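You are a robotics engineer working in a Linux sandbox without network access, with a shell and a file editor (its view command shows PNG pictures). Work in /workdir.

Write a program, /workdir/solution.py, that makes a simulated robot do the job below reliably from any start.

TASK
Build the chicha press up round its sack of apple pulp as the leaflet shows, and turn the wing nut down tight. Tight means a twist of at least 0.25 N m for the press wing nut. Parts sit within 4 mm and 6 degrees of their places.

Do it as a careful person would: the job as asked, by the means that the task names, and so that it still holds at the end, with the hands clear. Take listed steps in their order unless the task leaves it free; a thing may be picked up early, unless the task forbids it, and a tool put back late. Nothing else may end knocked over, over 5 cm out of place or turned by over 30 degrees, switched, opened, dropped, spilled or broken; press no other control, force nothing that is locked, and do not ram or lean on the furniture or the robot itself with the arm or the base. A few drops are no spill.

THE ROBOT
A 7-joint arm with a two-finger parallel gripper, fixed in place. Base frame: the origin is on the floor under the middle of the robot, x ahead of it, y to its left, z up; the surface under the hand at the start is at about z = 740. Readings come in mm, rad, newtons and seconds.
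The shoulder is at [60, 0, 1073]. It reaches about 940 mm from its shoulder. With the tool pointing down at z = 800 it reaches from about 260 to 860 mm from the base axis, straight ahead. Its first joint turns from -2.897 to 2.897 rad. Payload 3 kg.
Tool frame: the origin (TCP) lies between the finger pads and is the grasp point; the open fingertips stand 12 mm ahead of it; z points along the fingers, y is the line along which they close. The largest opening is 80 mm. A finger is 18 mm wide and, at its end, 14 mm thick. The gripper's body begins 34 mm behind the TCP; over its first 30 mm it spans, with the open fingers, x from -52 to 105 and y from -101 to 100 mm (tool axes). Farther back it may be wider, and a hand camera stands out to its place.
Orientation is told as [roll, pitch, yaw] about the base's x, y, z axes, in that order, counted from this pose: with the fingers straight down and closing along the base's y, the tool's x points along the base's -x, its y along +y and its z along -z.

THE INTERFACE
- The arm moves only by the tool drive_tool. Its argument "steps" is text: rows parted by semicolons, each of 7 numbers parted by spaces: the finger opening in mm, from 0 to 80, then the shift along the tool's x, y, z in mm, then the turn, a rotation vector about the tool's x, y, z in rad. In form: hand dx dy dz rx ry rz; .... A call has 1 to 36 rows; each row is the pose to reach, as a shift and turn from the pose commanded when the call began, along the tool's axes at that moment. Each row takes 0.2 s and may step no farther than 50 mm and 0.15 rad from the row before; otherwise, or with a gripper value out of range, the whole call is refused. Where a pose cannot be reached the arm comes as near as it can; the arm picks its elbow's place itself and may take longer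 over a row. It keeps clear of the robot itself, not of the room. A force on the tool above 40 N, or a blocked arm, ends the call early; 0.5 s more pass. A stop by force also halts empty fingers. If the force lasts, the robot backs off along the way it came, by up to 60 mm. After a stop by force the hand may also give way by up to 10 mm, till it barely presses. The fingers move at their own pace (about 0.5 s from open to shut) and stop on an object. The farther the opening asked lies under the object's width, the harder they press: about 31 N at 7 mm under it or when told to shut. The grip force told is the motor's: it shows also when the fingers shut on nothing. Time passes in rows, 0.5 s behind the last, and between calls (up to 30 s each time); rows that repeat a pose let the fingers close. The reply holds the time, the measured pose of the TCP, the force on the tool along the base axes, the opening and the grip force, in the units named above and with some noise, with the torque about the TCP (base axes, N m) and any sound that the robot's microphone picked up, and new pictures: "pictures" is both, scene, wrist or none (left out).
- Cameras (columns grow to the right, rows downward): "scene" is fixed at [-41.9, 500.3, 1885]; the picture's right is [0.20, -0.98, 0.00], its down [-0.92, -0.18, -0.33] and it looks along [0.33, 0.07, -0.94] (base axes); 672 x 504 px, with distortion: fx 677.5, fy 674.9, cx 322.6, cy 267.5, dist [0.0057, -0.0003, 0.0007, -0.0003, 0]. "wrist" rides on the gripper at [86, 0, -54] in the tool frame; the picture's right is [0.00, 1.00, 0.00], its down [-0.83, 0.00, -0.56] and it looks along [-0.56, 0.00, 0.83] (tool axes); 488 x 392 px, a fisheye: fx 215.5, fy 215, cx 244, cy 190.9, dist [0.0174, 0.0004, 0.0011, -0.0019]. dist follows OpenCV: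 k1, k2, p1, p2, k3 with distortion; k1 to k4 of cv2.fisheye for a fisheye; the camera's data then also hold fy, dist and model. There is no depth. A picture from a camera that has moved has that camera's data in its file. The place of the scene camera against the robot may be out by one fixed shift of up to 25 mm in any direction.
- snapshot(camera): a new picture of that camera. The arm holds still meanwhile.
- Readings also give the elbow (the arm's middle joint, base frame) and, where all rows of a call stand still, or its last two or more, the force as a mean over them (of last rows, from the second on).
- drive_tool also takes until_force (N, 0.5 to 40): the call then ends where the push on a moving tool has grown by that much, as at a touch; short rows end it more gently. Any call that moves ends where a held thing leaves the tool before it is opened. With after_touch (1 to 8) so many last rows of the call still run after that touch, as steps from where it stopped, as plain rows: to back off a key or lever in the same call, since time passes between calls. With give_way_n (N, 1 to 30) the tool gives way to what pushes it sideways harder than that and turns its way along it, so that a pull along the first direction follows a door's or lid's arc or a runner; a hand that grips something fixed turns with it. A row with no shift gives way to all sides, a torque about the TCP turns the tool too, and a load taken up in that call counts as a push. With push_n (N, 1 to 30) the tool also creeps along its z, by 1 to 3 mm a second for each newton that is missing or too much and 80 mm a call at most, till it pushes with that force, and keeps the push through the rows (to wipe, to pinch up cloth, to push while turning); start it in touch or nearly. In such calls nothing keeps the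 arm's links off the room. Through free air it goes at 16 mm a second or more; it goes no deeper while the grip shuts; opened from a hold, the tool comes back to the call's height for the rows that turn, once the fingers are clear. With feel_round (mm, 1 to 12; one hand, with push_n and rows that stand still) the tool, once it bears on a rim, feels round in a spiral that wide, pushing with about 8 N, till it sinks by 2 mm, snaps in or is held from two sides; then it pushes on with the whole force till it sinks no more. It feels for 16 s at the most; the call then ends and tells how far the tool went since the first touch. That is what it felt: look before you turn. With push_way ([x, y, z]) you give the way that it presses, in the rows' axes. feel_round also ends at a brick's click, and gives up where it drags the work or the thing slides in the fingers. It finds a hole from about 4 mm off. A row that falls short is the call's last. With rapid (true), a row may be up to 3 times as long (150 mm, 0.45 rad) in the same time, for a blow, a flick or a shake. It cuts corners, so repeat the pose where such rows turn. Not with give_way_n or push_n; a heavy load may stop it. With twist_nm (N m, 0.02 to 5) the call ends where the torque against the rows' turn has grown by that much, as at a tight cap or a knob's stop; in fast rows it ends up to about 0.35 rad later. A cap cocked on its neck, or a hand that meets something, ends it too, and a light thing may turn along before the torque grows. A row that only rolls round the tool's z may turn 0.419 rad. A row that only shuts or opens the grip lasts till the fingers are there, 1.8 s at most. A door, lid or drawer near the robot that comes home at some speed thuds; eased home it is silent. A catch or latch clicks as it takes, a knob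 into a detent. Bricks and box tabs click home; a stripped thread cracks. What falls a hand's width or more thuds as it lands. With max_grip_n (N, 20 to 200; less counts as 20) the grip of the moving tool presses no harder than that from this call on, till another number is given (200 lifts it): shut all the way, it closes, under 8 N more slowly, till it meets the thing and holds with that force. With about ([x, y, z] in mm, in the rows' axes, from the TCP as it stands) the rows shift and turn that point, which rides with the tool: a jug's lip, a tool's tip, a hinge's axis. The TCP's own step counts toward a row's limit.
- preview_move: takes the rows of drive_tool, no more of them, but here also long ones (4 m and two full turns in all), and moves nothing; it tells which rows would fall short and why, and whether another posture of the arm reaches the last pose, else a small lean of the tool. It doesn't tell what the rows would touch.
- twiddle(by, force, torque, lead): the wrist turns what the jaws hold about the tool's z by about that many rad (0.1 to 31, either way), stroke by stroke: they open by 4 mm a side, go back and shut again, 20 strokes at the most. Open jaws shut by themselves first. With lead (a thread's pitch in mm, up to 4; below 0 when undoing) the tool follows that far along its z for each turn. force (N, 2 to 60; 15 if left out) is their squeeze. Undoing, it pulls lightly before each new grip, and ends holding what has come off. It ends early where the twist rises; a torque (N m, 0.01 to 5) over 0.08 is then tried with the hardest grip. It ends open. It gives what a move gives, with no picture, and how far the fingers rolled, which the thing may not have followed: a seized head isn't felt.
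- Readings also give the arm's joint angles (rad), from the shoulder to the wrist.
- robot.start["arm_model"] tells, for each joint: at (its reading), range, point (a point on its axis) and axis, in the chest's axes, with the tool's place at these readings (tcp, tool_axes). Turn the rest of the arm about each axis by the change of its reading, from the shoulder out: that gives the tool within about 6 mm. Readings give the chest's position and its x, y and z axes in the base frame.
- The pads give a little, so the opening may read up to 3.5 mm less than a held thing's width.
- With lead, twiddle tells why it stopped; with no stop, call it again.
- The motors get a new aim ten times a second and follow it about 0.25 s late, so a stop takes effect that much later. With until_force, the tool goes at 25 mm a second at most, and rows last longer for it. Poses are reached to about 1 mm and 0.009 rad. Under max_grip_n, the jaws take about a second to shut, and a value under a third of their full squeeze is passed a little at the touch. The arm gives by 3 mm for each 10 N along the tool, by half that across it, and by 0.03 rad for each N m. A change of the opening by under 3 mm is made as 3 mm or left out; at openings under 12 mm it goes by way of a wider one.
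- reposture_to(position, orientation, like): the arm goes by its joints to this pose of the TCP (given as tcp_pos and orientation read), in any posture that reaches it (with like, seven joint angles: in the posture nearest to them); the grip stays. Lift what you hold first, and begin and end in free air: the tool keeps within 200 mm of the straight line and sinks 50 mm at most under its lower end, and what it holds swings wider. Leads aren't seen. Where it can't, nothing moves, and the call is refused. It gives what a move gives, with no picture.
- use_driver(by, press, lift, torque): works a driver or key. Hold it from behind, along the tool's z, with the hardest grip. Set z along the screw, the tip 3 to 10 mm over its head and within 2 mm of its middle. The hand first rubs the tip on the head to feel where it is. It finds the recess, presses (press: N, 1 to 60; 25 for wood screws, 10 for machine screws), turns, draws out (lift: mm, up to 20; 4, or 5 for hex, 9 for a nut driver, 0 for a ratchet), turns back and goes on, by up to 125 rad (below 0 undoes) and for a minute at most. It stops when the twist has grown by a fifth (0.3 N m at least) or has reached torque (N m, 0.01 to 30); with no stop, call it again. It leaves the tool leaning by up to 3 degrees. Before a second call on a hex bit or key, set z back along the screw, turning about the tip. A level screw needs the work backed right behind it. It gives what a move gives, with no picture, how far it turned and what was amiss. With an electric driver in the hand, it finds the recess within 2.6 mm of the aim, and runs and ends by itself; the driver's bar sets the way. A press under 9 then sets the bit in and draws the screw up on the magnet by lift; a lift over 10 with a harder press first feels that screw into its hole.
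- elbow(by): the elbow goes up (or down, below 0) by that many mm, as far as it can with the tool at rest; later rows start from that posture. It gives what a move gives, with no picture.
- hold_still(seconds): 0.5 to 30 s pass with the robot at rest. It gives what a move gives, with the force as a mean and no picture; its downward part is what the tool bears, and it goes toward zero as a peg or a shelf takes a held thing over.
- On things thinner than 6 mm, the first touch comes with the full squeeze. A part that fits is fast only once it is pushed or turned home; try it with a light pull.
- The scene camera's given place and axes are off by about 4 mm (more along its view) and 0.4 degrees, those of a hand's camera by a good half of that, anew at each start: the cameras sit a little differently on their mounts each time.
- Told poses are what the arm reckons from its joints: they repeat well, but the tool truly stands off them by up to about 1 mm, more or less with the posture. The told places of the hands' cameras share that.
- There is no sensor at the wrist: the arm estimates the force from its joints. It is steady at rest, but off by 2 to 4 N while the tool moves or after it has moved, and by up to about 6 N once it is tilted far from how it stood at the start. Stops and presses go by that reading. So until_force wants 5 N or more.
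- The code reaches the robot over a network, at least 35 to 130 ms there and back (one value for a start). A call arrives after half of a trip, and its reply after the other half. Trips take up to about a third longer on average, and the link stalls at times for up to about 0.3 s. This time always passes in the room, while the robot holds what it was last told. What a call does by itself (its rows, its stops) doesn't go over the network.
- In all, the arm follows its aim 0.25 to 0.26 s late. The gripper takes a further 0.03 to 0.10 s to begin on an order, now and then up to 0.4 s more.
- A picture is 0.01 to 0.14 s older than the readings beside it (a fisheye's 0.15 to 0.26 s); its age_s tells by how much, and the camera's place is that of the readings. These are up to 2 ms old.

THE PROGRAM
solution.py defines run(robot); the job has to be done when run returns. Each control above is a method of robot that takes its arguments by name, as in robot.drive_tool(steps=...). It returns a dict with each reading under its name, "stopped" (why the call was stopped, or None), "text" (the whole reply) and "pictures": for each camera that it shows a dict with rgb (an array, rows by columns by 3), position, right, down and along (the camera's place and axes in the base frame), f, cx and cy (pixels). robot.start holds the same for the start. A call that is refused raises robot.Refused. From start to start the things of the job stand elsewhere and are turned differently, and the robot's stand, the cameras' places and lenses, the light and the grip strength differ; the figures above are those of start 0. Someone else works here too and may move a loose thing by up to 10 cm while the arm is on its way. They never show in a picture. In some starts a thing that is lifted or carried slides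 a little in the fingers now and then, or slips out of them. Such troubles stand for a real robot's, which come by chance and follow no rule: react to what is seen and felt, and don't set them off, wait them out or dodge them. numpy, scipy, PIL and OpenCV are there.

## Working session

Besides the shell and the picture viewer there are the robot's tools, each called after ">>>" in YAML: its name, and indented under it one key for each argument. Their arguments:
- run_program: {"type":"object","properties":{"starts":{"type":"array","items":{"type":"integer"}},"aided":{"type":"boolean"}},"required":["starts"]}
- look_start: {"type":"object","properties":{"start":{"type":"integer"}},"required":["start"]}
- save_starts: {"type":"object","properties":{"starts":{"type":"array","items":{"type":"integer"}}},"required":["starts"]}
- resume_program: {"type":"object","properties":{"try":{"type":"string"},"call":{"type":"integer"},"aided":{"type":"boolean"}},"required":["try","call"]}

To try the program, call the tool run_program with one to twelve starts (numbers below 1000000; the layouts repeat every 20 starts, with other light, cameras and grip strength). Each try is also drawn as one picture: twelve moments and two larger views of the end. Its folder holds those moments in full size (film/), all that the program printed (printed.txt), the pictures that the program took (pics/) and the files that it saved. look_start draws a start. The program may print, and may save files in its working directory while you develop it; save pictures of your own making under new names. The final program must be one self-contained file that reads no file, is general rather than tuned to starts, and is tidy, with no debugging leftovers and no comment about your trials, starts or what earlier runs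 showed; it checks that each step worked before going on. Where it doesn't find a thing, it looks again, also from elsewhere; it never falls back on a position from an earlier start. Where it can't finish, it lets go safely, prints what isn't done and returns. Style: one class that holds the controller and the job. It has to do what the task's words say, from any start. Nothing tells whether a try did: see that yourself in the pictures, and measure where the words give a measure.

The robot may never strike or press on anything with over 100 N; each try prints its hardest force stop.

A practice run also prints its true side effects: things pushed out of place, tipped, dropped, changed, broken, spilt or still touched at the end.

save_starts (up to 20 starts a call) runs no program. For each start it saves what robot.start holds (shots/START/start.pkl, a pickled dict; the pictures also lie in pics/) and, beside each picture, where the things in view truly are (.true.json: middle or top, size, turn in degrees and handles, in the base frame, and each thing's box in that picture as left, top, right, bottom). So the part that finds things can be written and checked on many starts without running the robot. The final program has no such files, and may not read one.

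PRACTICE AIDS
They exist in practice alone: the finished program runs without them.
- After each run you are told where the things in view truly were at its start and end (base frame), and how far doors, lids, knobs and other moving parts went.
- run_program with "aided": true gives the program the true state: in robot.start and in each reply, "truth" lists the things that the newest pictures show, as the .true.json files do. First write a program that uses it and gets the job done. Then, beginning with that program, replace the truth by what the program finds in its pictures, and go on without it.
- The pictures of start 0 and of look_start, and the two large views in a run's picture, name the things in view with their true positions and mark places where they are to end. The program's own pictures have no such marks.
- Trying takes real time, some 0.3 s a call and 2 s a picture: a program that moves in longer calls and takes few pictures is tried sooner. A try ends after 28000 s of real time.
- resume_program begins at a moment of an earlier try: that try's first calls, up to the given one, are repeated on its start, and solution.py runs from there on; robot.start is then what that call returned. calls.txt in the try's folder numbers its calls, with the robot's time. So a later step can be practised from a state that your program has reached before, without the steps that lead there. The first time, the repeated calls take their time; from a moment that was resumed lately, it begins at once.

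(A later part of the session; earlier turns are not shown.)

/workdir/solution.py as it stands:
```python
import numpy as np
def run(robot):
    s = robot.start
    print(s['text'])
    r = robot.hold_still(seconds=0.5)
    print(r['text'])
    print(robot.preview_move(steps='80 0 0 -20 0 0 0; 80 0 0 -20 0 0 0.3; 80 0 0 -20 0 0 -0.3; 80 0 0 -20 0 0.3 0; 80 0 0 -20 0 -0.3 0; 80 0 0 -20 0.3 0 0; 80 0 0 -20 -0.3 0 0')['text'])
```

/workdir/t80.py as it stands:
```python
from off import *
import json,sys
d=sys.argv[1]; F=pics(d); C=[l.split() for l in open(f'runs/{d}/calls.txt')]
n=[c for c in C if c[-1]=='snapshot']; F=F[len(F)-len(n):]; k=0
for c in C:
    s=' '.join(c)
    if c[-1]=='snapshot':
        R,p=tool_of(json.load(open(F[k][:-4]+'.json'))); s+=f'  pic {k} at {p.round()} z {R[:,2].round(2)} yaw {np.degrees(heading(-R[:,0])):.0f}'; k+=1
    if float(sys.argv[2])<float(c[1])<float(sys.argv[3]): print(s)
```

```bash
cd /workdir && cp final_v1.py solution.py && export OMP_NUM_THREADS=1 OPENBLAS_NUM_THREADS=1 && python t80.py 038_start204 480 800 | cut -c1-110 | awk '{ if ($4=="snapshot") print; else printf "%s:%s ", $1, substr($4,1,3) }' | cut -c1-200
```

```text
237:dri 238 482.6 s snapshot  pic 81 at [672. -41. 785.] z [-0.52 -0.37 -0.77] yaw 36
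239:dri 240:dri 241:dri 242:dri 243:dri 244 490.5 s snapshot  pic 82 at [616. -74. 808.] z [-0.5  -0.41 -0.76] yaw 40
245:dri 246 496.7 s snapshot  pic 83 at [463. 305. 930.] z [ 0.14 -0.63 -0.76] yaw 103
247:dri 248:dri 249:dri 250:dri 251:dri 252 504.2 s snapshot  pic 84 at [464. 306. 958.] z [ 0.14 -0.63 -0.77] yaw 104
253:dri 254:dri 255 513.1 s snapshot  pic 85 at [533. 317. 996.] z [-0.  0. -1.] yaw -69
256:dri 257 516.6 s snapshot  pic 86 at [534. 320. 995.] z [ 0.01 -0.   -1.  ] yaw -1
258:dri 259 520.2 s snapshot  pic 87 at [532. 324. 995.] z [-0.    0.01 -1.  ] yaw 66
260:dri 261 523.8 s snapshot  pic 88 at [529. 323. 995.] z [-0. -0. -1.] yaw 133
262:dri 263 527.3 s snapshot  pic 89 at [527. 319. 995.] z [-0. -0. -1.] yaw -159
264:dri 265:dri 266:dri 267:dri 268 540.6 s snapshot  pic 90 at [387. 150. 857.] z [-0.06  0.03 -1.  ] yaw -26
269:dri 270 543.7 s snapshot  pic 91 at [389. 149. 803.] z [-0.06  0.04 -1.  ] yaw -26
271:dri 272:dri 273:dri 274:dri 275:dri 276:dri 277:dri 278 556.7 s snapshot  pic 92 at [416. 153. 891.] z [ 0.  0. -1.] yaw -78
279:dri 280 560.9 s snapshot  pic 93 at [414. 157. 890.] z [ 0. -0. -1.] yaw 12
281:dri 282 565.0 s snapshot  pic 94 at [409. 166. 890.] z [ 0.  0. -1.] yaw 101
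283:dri 284 569.2 s snapshot  pic 95 at [411. 161. 890.] z [-0.  0. -1.] yaw -169
285:dri 286:dri 287:dri 288:dri 289 585.2 s snapshot  pic 96 at [391. 148. 859.] z [-0.31  0.15 -0.94] yaw -26
290:dri 291 588.3 s snapshot  pic 97 at [391. 148. 805.] z [-0.31  0.15 -0.94] yaw -26
292:dri 293:dri 294:dri 295 593.8 s snapshot  pic 98 at [406. 121. 827.] z [-0.31  0.15 -0.94] yaw -27
296:dri 297:dri 298:dri 299 606.3 s snapshot  pic 99 at [489. 320. 964.] z [ 0.33  0.   -0.94] yaw 179
300:dri 301 608.1 s snapshot  pic 100 at [496. 320. 955.] z [ 0.33 -0.   -0.94] yaw 180
302:dri 303:dri 304:dri 305:dri 306 617.1 s snapshot  pic 101 at [495. 321. 953.] z [ 0.33  0.   -0.94] yaw 180
307:dri 308 620.3 s snapshot  pic 102 at [528. 319. 995.] z [-0. -0. -1.] yaw -149
309:dri 310 623.8 s snapshot  pic 103 at [528. 322. 995.] z [ 0.  0. -1.] yaw 144
311:dri 312 627.4 s snapshot  pic 104 at [532. 324. 995.] z [-0. -0. -1.] yaw 77
313:dri 314 630.9 s snapshot  pic 105 at [533. 322. 995.] z [-0.  0. -1.] yaw 9
315:dri 316 634.6 s snapshot  pic 106 at [534. 318. 994.] z [ 0. -0. -1.] yaw -58
317:dri 318 641.3 s snapshot  pic 107 at [ 449. -165.  856.] z [-0.07  0.01 -1.  ] yaw -2
319:dri 320 644.4 s snapshot  pic 108 at [ 453. -164.  804.] z [-0.07  0.01 -1.  ] yaw -2
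321:dri 322:dri 323:dri 324:dri 325 650.1 s snapshot  pic 109 at [ 452. -165.  826.] z [-0.07  0.01 -1.  ] yaw -2
326:dri 327 656.3 s snapshot  pic 110 at [570. 321. 961.] z [-0.06 -0.   -1.  ] yaw 0
328:dri 329 658.2 s snapshot  pic 111 at [562. 321. 954.] z [-0.06  0.01 -1.  ] yaw -0
330:dri 331:dri 332:dri 333 666.3 s snapshot  pic 112 at [563. 320. 953.] z [-0.06  0.01 -1.  ] yaw 0
334:dri 335 669.9 s snapshot  pic 113 at [532. 317. 995.] z [-0. -0. -1.] yaw -57
336:dri 337 673.4 s snapshot  pic 114 at [534. 321. 995.] z [-0.  0. -1.] yaw 11
338:dri 339 677.0 s snapshot  pic 115 at [532. 323. 995.] z [ 0.01 -0.   -1.  ] yaw 78
340:dri 341 680.7 s snapshot  pic 116 at [528. 323. 994.] z [-0.  0. -1.] yaw 146
342:dri 343 684.2 s snapshot  pic 117 at [528. 319. 995.] z [-0.  0. -1.] yaw -147
344:dri 345:dri 346:dri 347:dri 348 696.1 s snapshot  pic 118 at [587. 121. 862.] z [-0.  0. -1.] yaw -3
349:dri 350 699.2 s snapshot  pic 119 at [587. 122. 810.] z [ 0.  0. -1.] yaw -2
351:dri 352:dri 353:dri 354:dri 355:dri 356:dri 357:dri 358 713.6 s snapshot  pic 120 at [589. 114. 891.] z [ 0.  0. -1.] yaw -79
359:dri 360 717.8 s snapshot  pic 121 at [593. 122. 890.] z [ 0. -0. -1.] yaw 11
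361:dri 362 721.9 s snapshot  pic 122 at [585. 128. 890.] z [ 0.  0. -1.] yaw 101
363:dri 364 726.1 s snapshot  pic 123 at [579. 120. 890.] z [-0.  0. -1.] yaw -169
365:dri 366:dri 367:dri 368 739.8 s snapshot  pic 124 at [588. 122. 862.] z [ 0.01  0.   -1.  ] yaw -1
369:dri 370 742.9 s snapshot  pic 125 at [589. 123. 810.] z [ 0.01  0.   -1.  ] yaw -1
371:dri 372:dri 373:dri 374:dri 375:dri 376 749.7 s snapshot  pic 126 at [588. 123. 832.] z [ 0.01  0.   -1.  ] yaw -1
377:dri 378:dri 379 755.8 s snapshot  pic 127 at [566. 348. 950.] z [-0.  0. -1.] yaw -0
380:dri 381 757.5 s snapshot  pic 128 at [568. 342. 944.] z [-0.  0. -1.] yaw -0
382:dri 383:dri 384:dri 385:dri 386 763.4 s snapshot  pic 129 at [567. 341. 981.] z [-0. -0. -1.] yaw -1
387:dri 388 766.8 s snapshot  pic 130 at [532. 317. 995.] z [ 0.  0. -1.] yaw -62
389:dri 390 770.3 s snapshot  pic 131 at [535. 321. 995.] z [-0. -0. -1.] yaw 5
391:dri 392 773.8 s snapshot  pic 132 at [532. 323. 995.] z [ 0.    0.01 -1.  ] yaw 73
393:dri 394 777.4 s snapshot  pic 133 at [528. 323. 995.] z [ 0.  0. -1.] yaw 140
395:dri 396 780.9 s snapshot  pic 134 at [528. 318. 995.] z [ 0.  0. -1.] yaw -153
397:dri 398:dri 399:dri 400 793.1 s snapshot  pic 135 at [744. 100. 868.] z [ 0.  0. -1.] yaw -37
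401:dri 402 796.2 s snapshot  pic 136 at [744. 100. 816.] z [ 0. -0. -1.] yaw -37
403:dri 404:dri 
```

```bash
cd /workdir && cmp solution.py <(cat src/*.py) && sed -n 120,347p src/00_head.py
```

```text
def camera_pose(picture):
    left, _, right = np.linalg.svd(np.array([picture['right'], picture['down'], picture['along']], float).T)
    return left @ right, np.array(picture['position'], float)


def solid(low, high, radius=np.inf, bore=0.0, axes=np.eye(3), at=(0, 0, 0)):
    """A box, cut down to a cylinder or tube about its own z axis where radii are given."""
    return Record(low=np.array(low, float), high=np.array(high, float), radius=radius, bore=bore,
                  axes=axes, at=np.array(at, float))


def tube(radius, bottom, top, bore=0.0, **placing):
    return solid((-radius - 1, -radius - 1, bottom), (radius + 1, radius + 1, top), radius, bore, **placing)


def gap_to(s, points):
    """Distance of points from a solid, negative inside it."""
    p = (points - s.at) @ s.axes
    d = np.maximum(s.low - p, p - s.high)
    if np.isfinite(s.radius):
        r = np.hypot(p[..., 0], p[..., 1])
        ring = np.maximum(r - s.radius, s.bore - r if s.bore else -np.inf)
        d = np.stack([np.maximum(ring, d[..., :2].max(-1)), d[..., 2]], -1)
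    return np.linalg.norm(np.maximum(d, 0), axis=-1) + np.minimum(d.max(-1), 0)


def ray_to(s, origin, rays):
    """How far rays go till they meet a solid; infinite where they miss it."""
    o, d = (origin - s.at) @ s.axes, rays @ s.axes + 1e-9
    a, b = (s.low - o) / d, (s.high - o) / d
    enter, leave = np.minimum(a, b).max(-1), np.maximum(a, b).min(-1)
    if np.isfinite(s.radius):
        flat = (d[..., :2] ** 2).sum(-1)
        nearest = -(d[..., :2] @ o[:2]) / flat
        miss = o[:2] @ o[:2] - nearest ** 2 * flat
        half = np.sqrt(np.maximum(s.radius ** 2 - miss, 0) / flat)
        enter, leave = np.maximum(enter, nearest - half), np.minimum(leave, nearest + half)
        half = np.sqrt(np.maximum(s.bore ** 2 - miss, 0) / flat)
        enter = np.where(abs(enter - nearest) < half, nearest + half, enter)
    return np.where((enter < leave) & (enter > 0), enter, np.inf)


def between(a, b, step):
    """The middles of equal pieces of a line, each about a step long."""
    a, b = np.asarray(a, float), np.asarray(b, float)
    n = max(1, int(round(np.linalg.norm(b - a) / step)))
    return a + np.multiply.outer((np.arange(n) + 0.5) / n, b - a)


def line(a, b, face, other, step, smooth=0.0):
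    """Edge samples, each as point, tangent, the normals of both faces, and a flag for rounds."""
    tangent = unit(np.subtract(b, a, dtype=float))
    return [np.r_[p, tangent, face, other, smooth] for p in between(a, b, step)]


def turned_rows(rows, axes):
    """Samples whose leading columns are vectors, with those vectors turned."""
    width = rows.shape[1] // 3 * 3
    return np.hstack([(rows[:, :width].reshape(-1, 3) @ axes.T).reshape(-1, width), rows[:, width:]])


def outline(s, step):
    """Edge samples and surface samples (point, normal) of one solid, in its part's frame."""
    edges, skin, ends = [], [], ((s.low, -1), (s.high, 1))
    for i, j, k in ((0, 1, 2), (1, 2, 0), (2, 0, 1)):
        u, v, w = np.eye(3)[[i, j, k]]
        for (first, a), (second, b) in itertools.product(ends, ends):
            corner = first[j] * v + second[k] * w
            edges += line(corner + s.low[i] * u, corner + s.high[i] * u, a * v, b * w, step)
        for (end, a), p, q in itertools.product(ends, between(s.low[j] * v, s.high[j] * v, 7),
                                                between(s.low[k] * w, s.high[k] * w, 7)):
            skin.append(np.r_[end[i] * u + p + q, a * u])
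    for radius, side in ((s.radius, 1), (s.bore, -1)):
        if not 0 < radius < np.inf:
            continue
        count = max(12, int(2 * np.pi * radius / step))
        left, right = turn(np.pi / count * Z), turn(-np.pi / count * Z)
        for out in turn(np.outer(np.arange(count) * 2 * np.pi / count, Z)) @ X:
            for end, a in ends:
                edges.append(np.r_[radius * out + end[2] * Z, np.cross(Z, out), side * out, a * Z, 0])
            foot, top = radius * out + s.low[2] * Z, radius * out + s.high[2] * Z
            skin += [np.r_[p, side * out] for p in between(foot, top, 7)]
            if side > 0 and s.high[2] - s.low[2] > radius:
                edges += line(foot, top, left @ out, right @ out, step, 1.0)
    edges, skin = turned_rows(np.array(edges), s.axes), turned_rows(np.array(skin), s.axes)
    edges[:, :3] += s.at
    skin[:, :3] += s.at
    return edges[abs(gap_to(s, edges[:, :3])) < 0.05], skin[abs(gap_to(s, skin[:, :3])) < 0.05]


def shape(solids, colour, step, period=np.pi, rests=(np.eye(3),), lines=(), unseen=(), mirror=None):
    """A kind of thing: its solids, its visible edges and surface, and the ways it lies on a table.

    Turned over about the height of its mirror, a thing looks much the same.
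    """
    def outside(points):
        return np.min([gap_to(s, points) for s in solids], 0) > 0.1
    edges, skin = (np.vstack(rows) for rows in zip(*(outline(s, step) for s in solids)))
    points, first, second = edges[:, :3], edges[:, 6:9], edges[:, 9:12]
    edges = edges[outside(points + 0.5 * first - 0.2 * second) & outside(points + 0.5 * second - 0.2 * first)
                  | (edges[:, 12] > 0) & outside(points + 0.3 * (first + second))]
    skin = skin[outside(skin[:, :3] + 0.5 * skin[:, 3:])]
    cloud = np.vstack([edges[edges[:, 12] == 0, :3], skin[:, :3]] + [outline(s, 8)[1][:, :3] for s in unseen])
    edges = np.vstack([edges, *lines])
    shuffle = np.random.default_rng(0).permutation
    extent = np.ptp(cloud, axis=0)
    return Record(solids=list(solids), bulk=[*solids, *unseen], edges=shuffle(edges), skin=shuffle(skin), cloud=cloud,
                  middle=cloud.min(0) + extent / 2, span=extent.max() / 2, long_axis=extent.argmax(), mirror=mirror,
                  colour=colour, period=period or 1e-3, rests=rests, size=np.linalg.norm(cloud, axis=1).max(),
                  detail=(edges[:, 12] == 0).sum())


def press_shape():
    rim = POCKET_MOUTH
    pocket = (line((76.4, -22, rim), (76.4, 22, rim), X, Z, 9) + line((71.2, -16, rim), (71.2, 16, rim), -X, Z, 8)
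              + line((76.4, -22, POCKET_FLOOR), (76.4, 22, POCKET_FLOOR), X, X, 11)
              + line((60, 17.8, rim), (70, 17.8, rim), -Y, Z, 5) + line((60, -17.8, rim), (70, -17.8, rim), Y, Z, 5))
    lines = [turned_rows(np.array(pocket), turn(k * np.pi / 5 * Z)) for k in range(10)]
    feet = [solid((90, -15, 0), (124, 15, 6), axes=turn(a * Z)) for a in np.radians([60, 180, 300])]
    solids = [tube(105.5, 44.5, 66, bore=101.4), tube(101.5, 44.5, POCKET_FLOOR), tube(51.2, 70, SACK_TOP + 0.7),
              tube(7.6, SACK_TOP, SPINDLE_TOP), solid((104, -12, 44), (135, 12, 52)), *feet]
    unseen = [tube(54.5, 70, SACK_TOP - 6), tube(78, POCKET_FLOOR, rim - 1, bore=73), tube(98, 0, 44)]
    return shape(solids, RED, 9, 2 * np.pi, lines=lines, unseen=unseen)


def shapes():
    """All kinds of things. An origin lies in the part's foot, or in its middle where it has no top side."""
    on_x, on_y = turn(np.pi / 2 * X), turn(np.pi / 2 * Y)
    wings = dict(axes=on_y, at=(0, 0, 17))
    sheet = solid((-1, -210, 0), (0, 210, 297), axes=turn(-np.pi / 6 * Y), at=(0, 0, 6))
    plate = [solid((-56, 0.5, 0), (-8.8, 56, 12), 55.5), solid((8.8, 0.5, 0), (56, 56, 12), 55.5),
             solid((-8.8, 9, 0), (8.8, 56, 12), 55.5), solid((-40, 22, 12), (40, 36.4, 23)),
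             *(solid((low, 22, 23), (high, 36.4, 31)) for low, high in ((-9, 9), (-40, -33), (33, 40)))]
    rack = [solid((-130, -29, 0), (130, 29, 8))] + [
        solid((max(x - 20.5, -130), -29, 8), (min(x + 20.5, 130), 29, 24)) for x in range(-135, 136, 54)]
    return dict(
        press=press_shape(),
        leaflet=shape([sheet], None, 14, 2 * np.pi, unseen=[solid((-150, -210, 0), (-5, 210, 4))]),
        rack=shape(rack, WOOD, 14),
        stave=shape([solid((-16, -5.5, -57.5), (16, 5.5, 57.5))], WOOD, 6, rests=(np.eye(3), on_x, on_y)),
        block=shape([solid((-11, -42, -22.5), (11, 42, 22.5))], BROWN, 6, rests=(np.eye(3), on_y, on_x)),
        plate=shape(plate, WOOD, 5, 2 * np.pi, mirror=6),
        hoop=shape([tube(77.5, 16, 19, bore=59.5), tube(77.5, 0, 16, bore=73)], NEUTRAL, 7, None, mirror=9.5),
        washer=shape([tube(28, -6, 6, bore=9.5)], NEUTRAL, 4, None),
        nut=shape([tube(18, 0, 28, bore=8.3), tube(6.5, -48, -17, **wings), tube(6.5, 17, 48, **wings),
                   tube(8.5, -61, -48, **wings), tube(8.5, 48, 61, **wings)], RED, 4, mirror=15))


def pinches(centre, closing, up, width, half, leans, anchors, backs, flips=(1,), cost=0.0):
    """Grasps across two parallel faces, as tool poses in the part's frame, with the cost of a small hold."""
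    across, found = np.cross(closing, up), []
    pad = np.array(list(itertools.product(np.linspace(-8, 8, 17), (0,), np.linspace(-5, 11, 17))))
    for lean, (sideways, high), back, flip in itertools.product(np.radians(leans), anchors, backs, flips):
        along = -np.cos(lean) * up - np.sin(lean) * across
        axes = np.array([np.cross(flip * closing, along), flip * closing, along]).T
        point = sideways * across + high * up - back * along
        touched = pad @ axes.T + point
        area = ((abs(touched @ across) <= half[0]) & (abs(touched @ up) <= half[1])).sum()
        if area >= 48:
            found.append(Record(pose=(axes, point + centre), width=width, cost=cost + max(0, (150 - area) / 45) ** 2))
    return found


def both_ways(*degrees):
    return (0, *degrees, *(-d for d in degrees))


def grasps():
    """For each kind of part, its grasps and the turns that leave it looking the same.

    Awkward grasps serve only to free a part or to turn it over. A stave should not be held end on to the camera.
    """
    box = np.array([np.eye(3), *turn(np.pi * np.eye(3))])
    round_ = turn(np.outer(np.arange(24) * np.pi / 12, Z))
    wide, slight, steep = both_ways(15, 30, 45, 60, 75, 90), both_ways(10, 20, 30, 45), both_ways(20, 35, 48, 60)
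    centred, awkward = [(0, 0)], functools.partial(pinches, flips=(1, -1), cost=AWKWARD)
    along_stave = [(0, 51.5), (0, 38), (0, 20)]
    stave = (pinches(0, X, Z, 32, (5.5, 57.5), (*wide, 8, -8, 22, -22), along_stave, (0, 7, 9.5, 12, 14.5, 16))
             + pinches(0, Y, Z, 11, (16, 57.5), wide, along_stave, (0, 8, 16), cost=2))
    block = (pinches(0, X, Z, 22, (42, 22.5), wide, [(y, 14) for y in both_ways(15, 30, 36)], (0, 5, 11))
             + pinches(0, Z, X, 45, (42, 11), wide, [(y, 0) for y in both_ways(20, 34)], (5, 12)))
    plate = (pinches(29 * Y + 27 * Z, X, Z, 18, (7, 4), (*slight, 4, -4), centred, (8.8, 10, 11.2, 12.2), (1, -1))
             + pinches(29.2 * Y + 18 * Z, Y, Z, 14, (40, 5), slight, [(x, 0) for x in both_ways(25)], (8, 11), (1, -1))
             + awkward(46 * Y + 6 * Z, Z, Y, 12, (20, 9), steep, centred, (5, 11)))
    for side in (1, -1):
        plate += awkward((32 * side, 11, 6), Z, -Y, 12, (22, 10.5), wide, [(-9 * side, 0), (14 * side, 0)], (4, 12))
        for up in (Z, -Z):
            plate += awkward((18 * side, 27.7, 6), Y, up, 54, (9, 6), steep, centred, (2, 9))
    hoop = (pinches(68.5 * X + 9.5 * Z, X, Z, 18, (9, 9.5), both_ways(15, 30, 40, 45, 50, 55), centred, (4, 6, 8, 10),
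                    flips=(1, -1))
            + awkward(75 * X + 8 * Z, X, -Z, 5, (9, 8), steep, centred, (6, 10))
            + awkward(70 * X + 9.5 * Z, Z, X, 19, (12, 7.5), steep, centred, (0, 7)))
    washer = (pinches(0, X, Z, 56, (9, 6), both_ways(10, 20), centred, (8.2, 9.5, 11))
              + pinches(0, X, Z, 56, (9, 6), both_ways(30, 45, 55)[1:], [(0, 2), (0, 3.5), (0, 5)], (9,), cost=2)
              + pinches(0, X, Z, 56, (9, 6), (70, 90), centred, (4, 10), cost=AWKWARD)
              + pinches(19 * X, Z, X, 12, (12, 9), (0,), centred, (0, 8), cost=AWKWARD))
    nut = pinches(14 * Z, Y, Z, 36, (9, 14), (0,), centred, (2, 7))
    for skew, up in itertools.product(turn(np.outer(np.radians(both_ways(20, 35)), Z)), (Z, -Z)):
        nut += pinches(14 * Z, skew @ Y, up, 36, (9, 14), slight, centred, (6, 14), cost=AWKWARD)
    for roll in turn(np.outer(np.arange(12) * np.pi / 6, X)):
        nut += awkward(36 * X + 17 * Z, roll @ Y, roll @ Z, 13, (11, 6), steep, centred, (5,))
    for grasp in stave:
        grasp.cost += 5 * (abs(grasp.pose[0][2] @ SIGHT) > (0.98 if grasp.width > 20 else 0.95))
    return dict(stave=(stave, box), block=(block, box), plate=(plate, box[:1]), hoop=(hoop, round_),
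                washer=(washer, np.concatenate([round_, round_ @ box[1]])), nut=(nut, box[::3]))


def corners(solids):
    return np.array([corner for s in solids for corner in itertools.product(*zip(s.low, s.high))])


@functools.lru_cache
def hand_solids(opening):
    """The gripper with its camera and flange, in the tool's frame; the fingers come first."""
    solids = []
    for top, end, width, thickness in ((-4, TIP, 9, 14.5), (-18, -4, 10, 21), (-34, -18, 10.5, 27)):
        solids += [solid((-width, opening / 2, top), (width, opening / 2 + thickness, end)),
                   solid((-width, -opening / 2 - thickness, top), (width, -opening / 2, end))]
    return solids + [solid((-18, -101, -72), (18, 101, -34)), solid((-24, -104, -105), (24, 104, -72)),
                     solid((-52, -16, -100), (-18, 16, -45)), solid((18, -5, -125), (45, 5, -85)),
                     solid((45, -5, -110), (70, 5, -72)), solid((68, -12, -92), (112, 12, -49)),
                     tube(47, -265, -100), solid((0, -90, -160), (60, 0, -103))]


class PressBuilder:
    """The arm's controller, its eyes, and the job."""
```

```bash
cd /workdir && cat src/30_search.py src/45_survey.py
```

```text
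    # ------------------------------------------------------------------ finding things

    def spot_press(self, views, cells):
        """The likeliest of these places for the red pan with its sack, and how well it fits."""
        cells = cells[self.colour_share(views, cells + SACK_TOP * Z, WOOD) > 0.3]
        if not len(cells):
            return 0.0, None
        ring = turn(np.outer(np.arange(16) * np.pi / 8, Z)) @ X
        pan, sack, beyond = (self.colour_share(views, cells[:, None] + radius * ring + height * Z, colour).mean(1)
                             for radius, height, colour in ((92, 62, RED), (36, SACK_TOP, WOOD), (118, 68, RED)))
        scores = (pan - beyond) * sack
        return scores.max(), cells[scores > scores.max() - 0.03].mean(0)

    def find_press(self, views, guess):
        score, origin = self.spot_press(views, self.grid(guess, 200, 6) + TABLE * Z)
        if score < 0.25:
            return None
        views = self.nearest_views(views, origin + SACK_TOP * Z, 8)
        press = self.thing('press', (np.eye(3), origin))
        spins = turn(np.outer(np.radians(np.arange(0, 360, 1.5)), Z))
        feet = np.array([turn(a * Z) @ (r, y, h) for a, h in zip(np.radians([60, 180, 300, 0]), (6, 6, 6, 48))
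                         for r in (112, 120) for y in (-8, 8)])
        for reaches in ((6, 4, 3), (3, 2, 1.5)):
            self.fit(press, views, FLAT * [1, 1, 0, 0, 0, 0], reaches)
            scores = self.rate_poses('press', spins, np.tile(press.pose[1], (len(spins), 1)), views, 600)
            scores += 0.3 * self.colour_share(views, feet @ spins.transpose(0, 2, 1) + press.pose[1], RED).mean(1)
            press.pose = spins[scores.argmax()], press.pose[1]
        self.fit(press, views, FLAT, (2, 1.5))
        return press if self.match(press, views).edges > 0.3 else None

    def loose_colour(self, views, colour, centre, radius, heights, step=5):
        """Points above the table that show a colour which no known thing accounts for."""
        cells = self.grid(centre, radius, step) + TABLE * Z
        found = []
        for height in heights:
            points = cells + height * Z
            points = points[self.colour_share(views, points, colour, fresh=True) > 0.65]
            if colour == BROWN:
                points = points[self.colour_share(views, points + (110 - height) * Z, BROWN) < 0.6]
            found.append(points)
        return np.vstack(found)

    def colour_rating(self, kind, axes, origins, views):
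        skin = self.shapes[kind].skin[:12]
        points = (skin[:, :3] - 2.5 * skin[:, 3:]) @ axes.transpose(0, 2, 1) + origins[:, None]
        return self.colour_share(views, points, self.shapes[kind].colour).mean(1)

    def resting_poses(self, kind, rest, views, centre, radius):
        """Many poses in which a thing might rest on the table in this way."""
        form = self.shapes[kind]
        heights = form.cloud @ rest[2]
        spins = turn(np.outer(np.arange(0, form.period if rest[2, 2] > 0.5 else 2 * np.pi, 9 / form.span), Z)) @ rest
        if form.colour is None:
            spins = turn(np.outer(np.radians(np.arange(-15, 16, 2.5)), Z)) @ self.press.pose[0]
            cells = self.grid(centre, radius, 9) + TABLE * Z
            cells = cells[(cells - self.press.pose[1]) @ self.press.pose[0][:, 0] < -100]
        elif form.colour == NEUTRAL:
            cells = self.grid(centre, radius, 4 + form.span // 60) + TABLE * Z
        else:
            cells = self.loose_colour(views, form.colour, centre, radius, [form.middle @ rest[2] - heights.min()])
        origins = (cells[:, None] - spins @ form.middle).reshape(-1, 3)
        origins[:, 2] = TABLE - heights.min()
        return np.tile(spins, (len(cells), 1, 1)), origins

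    def edge_votes(self, view, colour):
        """A picture that is 1 on edges beside this colour, 0 on the edges of known things, and -1 elsewhere."""
        soft = cv2.GaussianBlur((np.log(view.rgb + 12.0) * 80 - 195).astype(np.uint8), (0, 0), 0.7)
        edges = cv2.dilate(cv2.Canny(soft, 22, 44, L2gradient=True), cv2.getStructuringElement(cv2.MORPH_CROSS, (3, 3)))
        beside = cv2.dilate((view.colours == colour).astype(np.uint8), np.ones((5, 5)))
        known = view.blind.copy()
        for thing in self.things:
            points, pixels, normals, _ = self.visible_edges(view, thing)
            distances = np.linalg.norm(points - view.position, axis=1, keepdims=True)
            half = normals[:, ::-1] * [-1, 1] * 5 * view.focal[0] / distances
            for start, end in zip(*np.rint([pixels - half, pixels + half]).astype(int).tolist()):
                cv2.line(known, start, end, 1, 3)
        return np.where(known, 0, np.where(edges * beside, 1, -1)).astype(np.int8)

    def loose_edges(self, views, colour, centre, radius):
        """Points and tangents of the edges in space that most views agree on, and no known thing accounts for."""
        cells = self.grid(centre, radius, 2.5)
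        over_press = cells[self.from_press(cells) < 140]
        points = np.vstack([(cells if height < 90 else over_press) + (TABLE + height) * Z
                            for height in np.arange(3, SPINDLE_TOP + 20, 2.5)]).astype(np.float32)
        votes, planes = np.zeros((len(views), len(points)), np.int8), []
        for view, vote in zip(views, votes):
            picture = self.edge_votes(view, colour)
            for batch in np.array_split(np.arange(len(points)), 20):
                index = self.pixel_index(view, self.project(view, points[batch]))
                in_front = np.linalg.norm(points[batch] - view.position, axis=1) < view.depth[index] + 2
                vote[batch] = picture[index] * in_front
        kept = ((votes > 0).sum(0) >= 3) & (votes.sum(0) >= 2)
        points, votes = points[kept], votes[:, kept]
        for view, vote in zip(views, votes):
            pixels = self.project(view, points)
            flow = view.flow[self.pixel_index(view, pixels)].astype(float)
            angle = np.arctan2(flow[:, 1], flow[:, 0]) / 2
            ahead = self.rays(view, pixels + np.c_[-np.sin(angle), np.cos(angle)])
            planes.append(unit(np.cross(ahead, self.rays(view, pixels))) * (vote[:, None] > 0))
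        spreads, axes = np.linalg.eigh(np.einsum('vni,vnj->nij', planes, planes))
        kept = (spreads[:, 0] < 0.008 * ((votes > 0).sum(0) - 2)) & (spreads[:, 1] > 0.06)
        return np.repeat(np.hstack([points, axes[:, :, 0]])[kept], votes.sum(0)[kept] - 1, 0)

    def strewn_poses(self, kind, views, centre, radius):
        """Many poses of any turn that have one of a thing's edges on a loose edge in space."""
        form = self.shapes[kind]
        anchors = self.loose_edges(views, form.colour, centre, radius)
        count = 40000 if len(anchors) else 0
        anchors = self.random.choice(anchors, count)
        edges = self.random.choice(form.edges[form.edges[:, 12] == 0], count)
        along = anchors[:, 3:] * self.random.choice((-1, 1), (count, 1))
        across = unit(np.cross(along, self.random.normal(size=(count, 3))))
        own = np.stack([edges[:, 3:6], edges[:, 6:9], np.cross(edges[:, 3:6], edges[:, 6:9])], 1)
        axes = np.stack([along, across, np.cross(along, across)], 2) @ own
        origins = anchors[:, :3] - np.einsum('nij,nj->ni', axes, edges[:, :3])
        above = (axes[:, 2] @ form.skin[:60, :3].T).min(1) + origins[:, 2] > TABLE - 4
        return axes[above], origins[above]

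    def improve(self, kind, axes, origins, views, slack, count):
        """Breeds the best of many poses; gives the best distinct ones."""
        form = self.shapes[kind]
        coloured = form.colour not in (None, NEUTRAL)

        def rate(samples):
            scores = self.rate_poses(kind, axes, origins, views, samples)
            return scores + 0.5 * self.colour_rating(kind, axes, origins, views) if coloured else scores

        def distinct(scores, number):
            marks = np.hstack([origins + axes @ form.middle, abs(axes[:, :, form.long_axis]) * 0.6 * form.span])
            chosen, scores = [], scores.copy()
            while len(chosen) < number and np.isfinite(scores.max()):
                chosen.append(scores.argmax())
                scores[np.linalg.norm(marks - marks[chosen[-1]], axis=1) < 12] = -np.inf
            return chosen

        first = self.colour_rating(kind, axes, origins, views) if coloured and not slack.all() else rate(14)
        best = np.argsort(-first)[:2500]
        axes, origins = axes[best], origins[best]
        scores = rate(36)
        mask = (slack > 0) * np.repeat([1, 1.5 / form.span], 3)
        rounds = ((4, 50), (3, 35), (2.5, 25), (2, 20), (1.5, 15)) if slack.all() else ((2.5, 25), (1.5, 17))
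        for spread, number in rounds:
            best = distinct(scores, number + 2 * count)
            noise = self.random.normal(size=(len(best), 24, 6)) * mask
            if slack.all():
                lengthwise = self.random.normal(size=(len(best), 8, 2, 1)) * [[4], [0.15]]
                lengthwise = lengthwise * axes[best][:, None, None, :, form.long_axis]
                noise[:, -8:] = 0.2 * noise[:, -8:] + lengthwise.reshape(-1, 8, 6)
            noise[:, 0] = 0
            axes = turn(spread * noise[..., 3:].reshape(-1, 3)) @ np.repeat(axes[best], 24, 0)
            origins = (origins[best][:, None] + spread * noise[..., :3]).reshape(-1, 3)
            scores = rate(60)
        return [(axes[k], origins[k]) for k in distinct(scores, 2 * count + 3)]

    def overlaps(self, thing):
        """Whether a thing would lie inside another or in the table."""
        points = thing.shape.skin[:200, :3] @ thing.pose[0].T + thing.pose[1]
        inside = points[:, 2] < TABLE - 4
        for other in self.things:
            reach = other.shape.size + thing.shape.size
            if other is not thing and np.linalg.norm(other.pose[1] - thing.pose[1]) < reach:
                local, least = (points - other.pose[1]) @ other.pose[0], 1 if other.kind == thing.kind else -2
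                inside |= np.min([gap_to(s, local) for s in other.shape.solids], 0) < least
        return inside.mean() > 0.12

    def shows_through(self, thing, views):
        """How plainly the edges of known things show where this one, if it were real, would hide them."""
        total = weight = 0.0
        for view, other in itertools.product(views, self.things):
            points, pixels, normals, weights = self.visible_edges(view, other)
            total += (weights * self.hidden(view, points, [thing])) @ self.edge_match(view, pixels, normals)
            weight += weights @ self.hidden(view, points, [thing])
        return total / (weight + 8)

    def rating(self, thing, views):
        """How sure it is that a thing is where it is thought to be: above 0.4 where it is."""
        match = self.match(thing, views)
        return match.edges * (min(1, match.colour / 0.7) if thing.shape.colour is not None else 1)

    def finds(self, kind, views, centre, radius, rest):
        """Things of a kind that seem to rest in this way, or to lie anyhow where rest is None."""
        slack = FREE if rest is None else FLAT
        axes, origins = (self.strewn_poses(kind, views, centre, radius) if rest is None else
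                         self.resting_poses(kind, rest, views, centre, radius))
        for pose in self.improve(kind, axes, origins, views, slack, self.missing(kind)) if len(axes) else ():
            thing = self.thing(kind, pose)
            near = self.nearest_views(views, self.middle(thing), 6)
            if near and not self.overlaps(thing):
                self.fit(thing, near, slack, (3, 2, 1.5))
                if self.rating(thing, near) > 0.25:
                    self.refit(thing, near)
                    thing.score = self.rating(thing, near)
                    yield thing

    def search(self, ways, views, centre, radius, guesses=(), sure=0.4):
        """Adds the missing things that show in one of these ways (kind and rest), or as guessed; the surest first."""
        ways = [(kind, rest) for kind, rest in ways if self.missing(kind)]
        if not ways:
            return
        self.shade(views)
        finds = [thing for kind, rest in ways for thing in self.finds(kind, views, centre, radius, rest)]
        for thing in sorted([*finds, *guesses], key=lambda thing: -thing.score * thing.shape.detail ** 0.25):
            if self.missing(thing.kind) and not self.knows(thing):
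                near = self.nearest_views(views, self.middle(thing), 6)
                if thing.score * self.exposure(thing, near) > sure + self.mistrust(thing) and self.is_real(thing, near):
                    self.things.append(thing)
                    if not self.lies_flat(thing):
                        thing.score = self.hunt(thing, near, FREE)
                    thing.doubtful = thing.score < 0.6 or not self.lies_flat(thing) or self.overturned(thing)

    def mistrust(self, thing):
        """How much surer a find must be where one like it has proved false."""
        distances = [np.linalg.norm(self.middle(t) - self.middle(thing)) for t in self.phantoms if t.kind == thing.kind]
        return 0.08 * min(2, sum(distance < 15 for distance in distances))

    def exposure(self, thing, views):
        """1 where enough of a thing's edges are in view to trust its rating, down to 0 where none are."""
        return min(1, self.match(thing, views).amount / (0.9 * thing.shape.detail))

    def is_real(self, thing, views):
        """Whether a thing has room, rests on something, and hides what lies behind it."""
        height = self.points_on(thing)[:, 2].min() - TABLE
        gap = min(height, self.clearance(thing.shape, thing.pose, self.cloud([thing])))
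        return gap < 7 and not self.overlaps(thing) and self.shows_through(thing, views) < thing.score - 0.12

    def refit(self, thing, views):
        """Fits a thing with all its freedoms; one that rests flat on the table is kept flat."""
        if thing.kind in ('leaflet', 'rack'):
            return self.fit(thing, views, FLAT, (3, 2, 1.5))
        starts, tries = [thing.pose], []
        if thing.kind == 'stave':
            starts.append(shifted(thing.pose, 11 * Z))
        if thing.shape.mirror:
            starts.append(compose(thing.pose, (turn(np.pi * Y), 2 * thing.shape.mirror * Z)))
        for pose in starts:
            thing.pose = pose
            self.fit(thing, views, FREE, (3, 2, 1.5))
            self.lay_down(thing, views)
            doubt = 0.04 * self.overturned(thing) + 0.2 * self.overlaps(thing)
            tries.append((self.rating(thing, views) - doubt, -len(tries), thing.pose))
        thing.pose = max(tries)[2]

    def lay_down(self, thing, views):
        """Sets a thing flat on the table where it nearly is so."""
        axes, origin = thing.pose
        up = np.round(axes[2]) * (abs(axes[2]) > np.cos(0.08))
        bottom = (thing.shape.cloud @ up).min()
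        if up.any() and abs(self.middle(thing)[2] - thing.shape.middle @ up + bottom - TABLE) < 4.5:
            thing.pose = turn(np.cross(axes @ up, Z)) @ axes, np.r_[origin[:2], TABLE - bottom]
            self.fit(thing, views, FLAT, (2, 1.5))

    @staticmethod
    def middle(thing):
        return thing.pose[0] @ thing.shape.middle + thing.pose[1]

    def missing(self, kind):
        return max(0, STOCK[kind] - sum(t.kind == kind for t in self.things))

    # ------------------------------------------------------------------ looking round

    def vantage(self, point, spin, height=LOOKOUT):
        """A tool pose with a point in the camera's view, at this height above the table or as low as there is room."""
        facing, cloud = turn((heading(point - self.shoulder) + spin) * Z), self.cloud()
        for level in TABLE + np.r_[np.arange(height, LOOKOUT, 25), LOOKOUT]:
            ahead = self.lens[1][0] - 0.45 * (level - self.lens[1][2] - point[2])
            pose = facing @ DOWN, np.r_[point[:2], level] + ahead * facing[:, 0]
            pose = self.within_reach(self.to_polar(pose, -spin), 300, 670)
            if min(self.room(pose, 80, cloud)) > 20:
                break
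        return pose

    def visit(self, poses):
        """Views from these poses, or from as near to them as the arm gets."""
        views = []
        for pose in poses:
            with contextlib.suppress(Trouble):
                self.travel(pose, 80)
            views.append(self.look())
        return views

    def circle(self, point, count, height=LOOKOUT):
        """Views of a point from all sides."""
        spins = np.linspace(-1.6, 3.1, count) + self.random.uniform(-0.2, 0.2)
        spins = spins if self.joints[6] > -0.8 else spins[::-1]
        return self.visit([self.vantage(point, spin, height) for spin in spins])

    def locate_press(self):
        """Finds the press, and gives the views that show it."""
        pictures = self.robot.start['pictures']
        views = [self.make_view(pictures['wrist'], self.tool), self.make_view(pictures['scene'])]
        self.balance_white(views[:1], self.tool[1])
        cells = self.grid(self.shoulder, 900, 10) + TABLE * Z
        hints = sorted((self.spot_press([view], cells) for view in views), key=lambda hint: -hint[0])
        ring = [np.r_[self.shoulder[:2], TABLE] + turn(azimuth * Z) @ X * 500 for azimuth in (0, 0.7, 1.4, -0.7, -1.4)]
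        for point in [point for score, point in hints if score > 0] + ring:
            views = self.visit([self.vantage(point, 0)])
            self.balance_white(views, point)
            score, point = self.spot_press(views, self.grid(point, 400, 8) + TABLE * Z)
            if score > 0.25:
                views += self.circle(point + 80 * Z, 6)
                self.balance_white(views, point)
                self.press = self.find_press(views, point)
                if self.press:
                    self.things.append(self.press)
                    return views
        raise Failure('the press was not found')

    def round_press(self):
        """Points just above the table, on a way round the press."""
        side = [(-120, 230), (-120, 430), (130, 430), (150, 230)]
        spots = [*side, (190, 0), *((x, -y) for x, y in side[::-1])]
        return np.c_[spots, np.full(len(spots), 30)] @ self.press.pose[0].T + self.press.pose[1]

    def tour(self, twist):
        return self.visit([self.vantage(point, twist * (-1) ** k) for k, point in enumerate(self.round_press())])

    def take_stock(self, views, leniency=0.0):
        """Finds what lies on the table, with a closer look wherever these views leave doubt."""
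        self.review(views, self.press.pose[1], np.inf)
        for upright, kind in itertools.product((True, False), STOCK):
            rests = self.shapes[kind].rests[:1] if upright else self.shapes[kind].rests[1:]
            self.search([(kind, rest) for rest in rests], views, self.press.pose[1], 600, sure=0.4 - leniency)
        self.clear_doubts(leniency)
        for point in [*self.unexplained(views), *self.random.permutation(self.round_press())[:3]]:
            if any(self.missing(kind) for kind in self.grasps):
                self.inspect(point, 170, leniency)
        self.seen_on_table += [self.middle(t)[:2] for t in self.things if t.kind != 'leaflet']

    def clear_doubts(self, leniency=0.0):
        for part in self.loose_parts():
            if part.doubtful and self.knows(part):
                self.inspect(self.middle(part), 130, leniency)

    def inspect(self, point, radius, leniency=0.0):
        """Takes a close look at a place, and settles what lies there."""
        def distance(thing):
            return np.linalg.norm((self.middle(thing) - point)[:2])
        views, guesses = self.circle(point, 4, 150), []
        for rack in self.things:
            if rack.kind == 'rack' and distance(rack) < 160 and self.rating(rack, views) < 0.6:
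                self.hunt(rack, views, FLAT)
        for part in [part for part in self.loose_parts() if distance(part) < 65]:
            self.refit(part, views)
            part.score = self.rating(part, views)
            if part.score < 0.65 and self.from_press(self.middle(part)) > 100:
                guesses.append(part)
                self.forget(part)
        self.review(views, point, radius)
        for _ in range(2):
            ways = [(kind, rest) for kind in self.grasps for rest in (*self.shapes[kind].rests, None)]
            self.search(ways, views, point, radius, guesses, 0.48 - leniency)
        for part in self.loose_parts():
            part.doubtful &= distance(part) >= 65

    def unexplained(self, views):
        """The middles of the largest patches that have the colour of a missing part."""
        self.shade(views)
        colours = {self.shapes[kind].colour for kind in self.grasps if self.missing(kind)} - {NEUTRAL}
        found = [self.loose_colour(views, colour, self.press.pose[1], 600, (8, 20, 40), 8) for colour in colours]
        points = np.vstack([np.zeros((0, 3)), *found])
        points = points[self.from_edge(points) > -30]
        patches = []
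        while len(points) and len(patches) < 4:
            members = max(cKDTree(points).query_ball_point(points, 45), key=len)
            if len(members) < 8:
                break
            patches.append(points[members].mean(0))
            points = points[np.linalg.norm(points - patches[-1], axis=1) > 90]
        return patches

    def from_edge(self, points):
        """How far points lie inside the work area."""
        return (WORK_AREA - abs((points - self.press.pose[1]) @ self.press.pose[0])[..., :2]).min(-1)

    def hazard(self, points):
        """How far points lie in the margins, from where a part may fall off the table or out of reach."""
        radius = np.linalg.norm((points - self.shoulder)[..., :2], axis=-1)
        return np.maximum(MARGIN - self.from_edge(points), 0) + np.maximum(radius + MARGIN - REACH, 0)

    def review(self, views, point, radius):
        """Forgets the loose parts round a point that these views show to be gone; those farther off are in doubt."""
        for part in self.loose_parts():
            middle = self.middle(part)
            near = [v for v in self.nearest_views(views, middle, 4) if np.linalg.norm(v.position - middle) < 450]
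            if near and self.is_gone(part, near):
                part.doubtful = True
                if np.linalg.norm((middle - point)[:2]) < radius:
                    self.forget(part)

    def is_gone(self, thing, views):
        if self.exposure(thing, views) < 0.17 or self.rating(thing, views) > 0.25:
            return False
        pose = thing.pose
        self.fit(thing, views, FLAT / 2, (6, 4, 3, 2))
        gone, thing.pose = self.rating(thing, views) < 0.25, pose
        return gone

    def knows(self, thing):
        return any(t is thing for t in self.things)

    def forget(self, thing):
        self.things = [t for t in self.things if t is not thing]

    def loose_parts(self, kind=None):
        return [t for t in self.things if t.kind in ([kind] if kind else self.grasps)
                and not t.place and not (self.held and t is self.held.part)]

    @staticmethod
    def overturned(thing):
        return bool(thing.shape.mirror) and thing.pose[0][2, 2] < 0

    def lies_flat(self, thing):
        heights = thing.shape.cloud @ thing.pose[0][2] + thing.pose[1][2]
        return abs(thing.pose[0][2]).max() > 0.9999 and abs(heights.min() - TABLE) < 0.5
```

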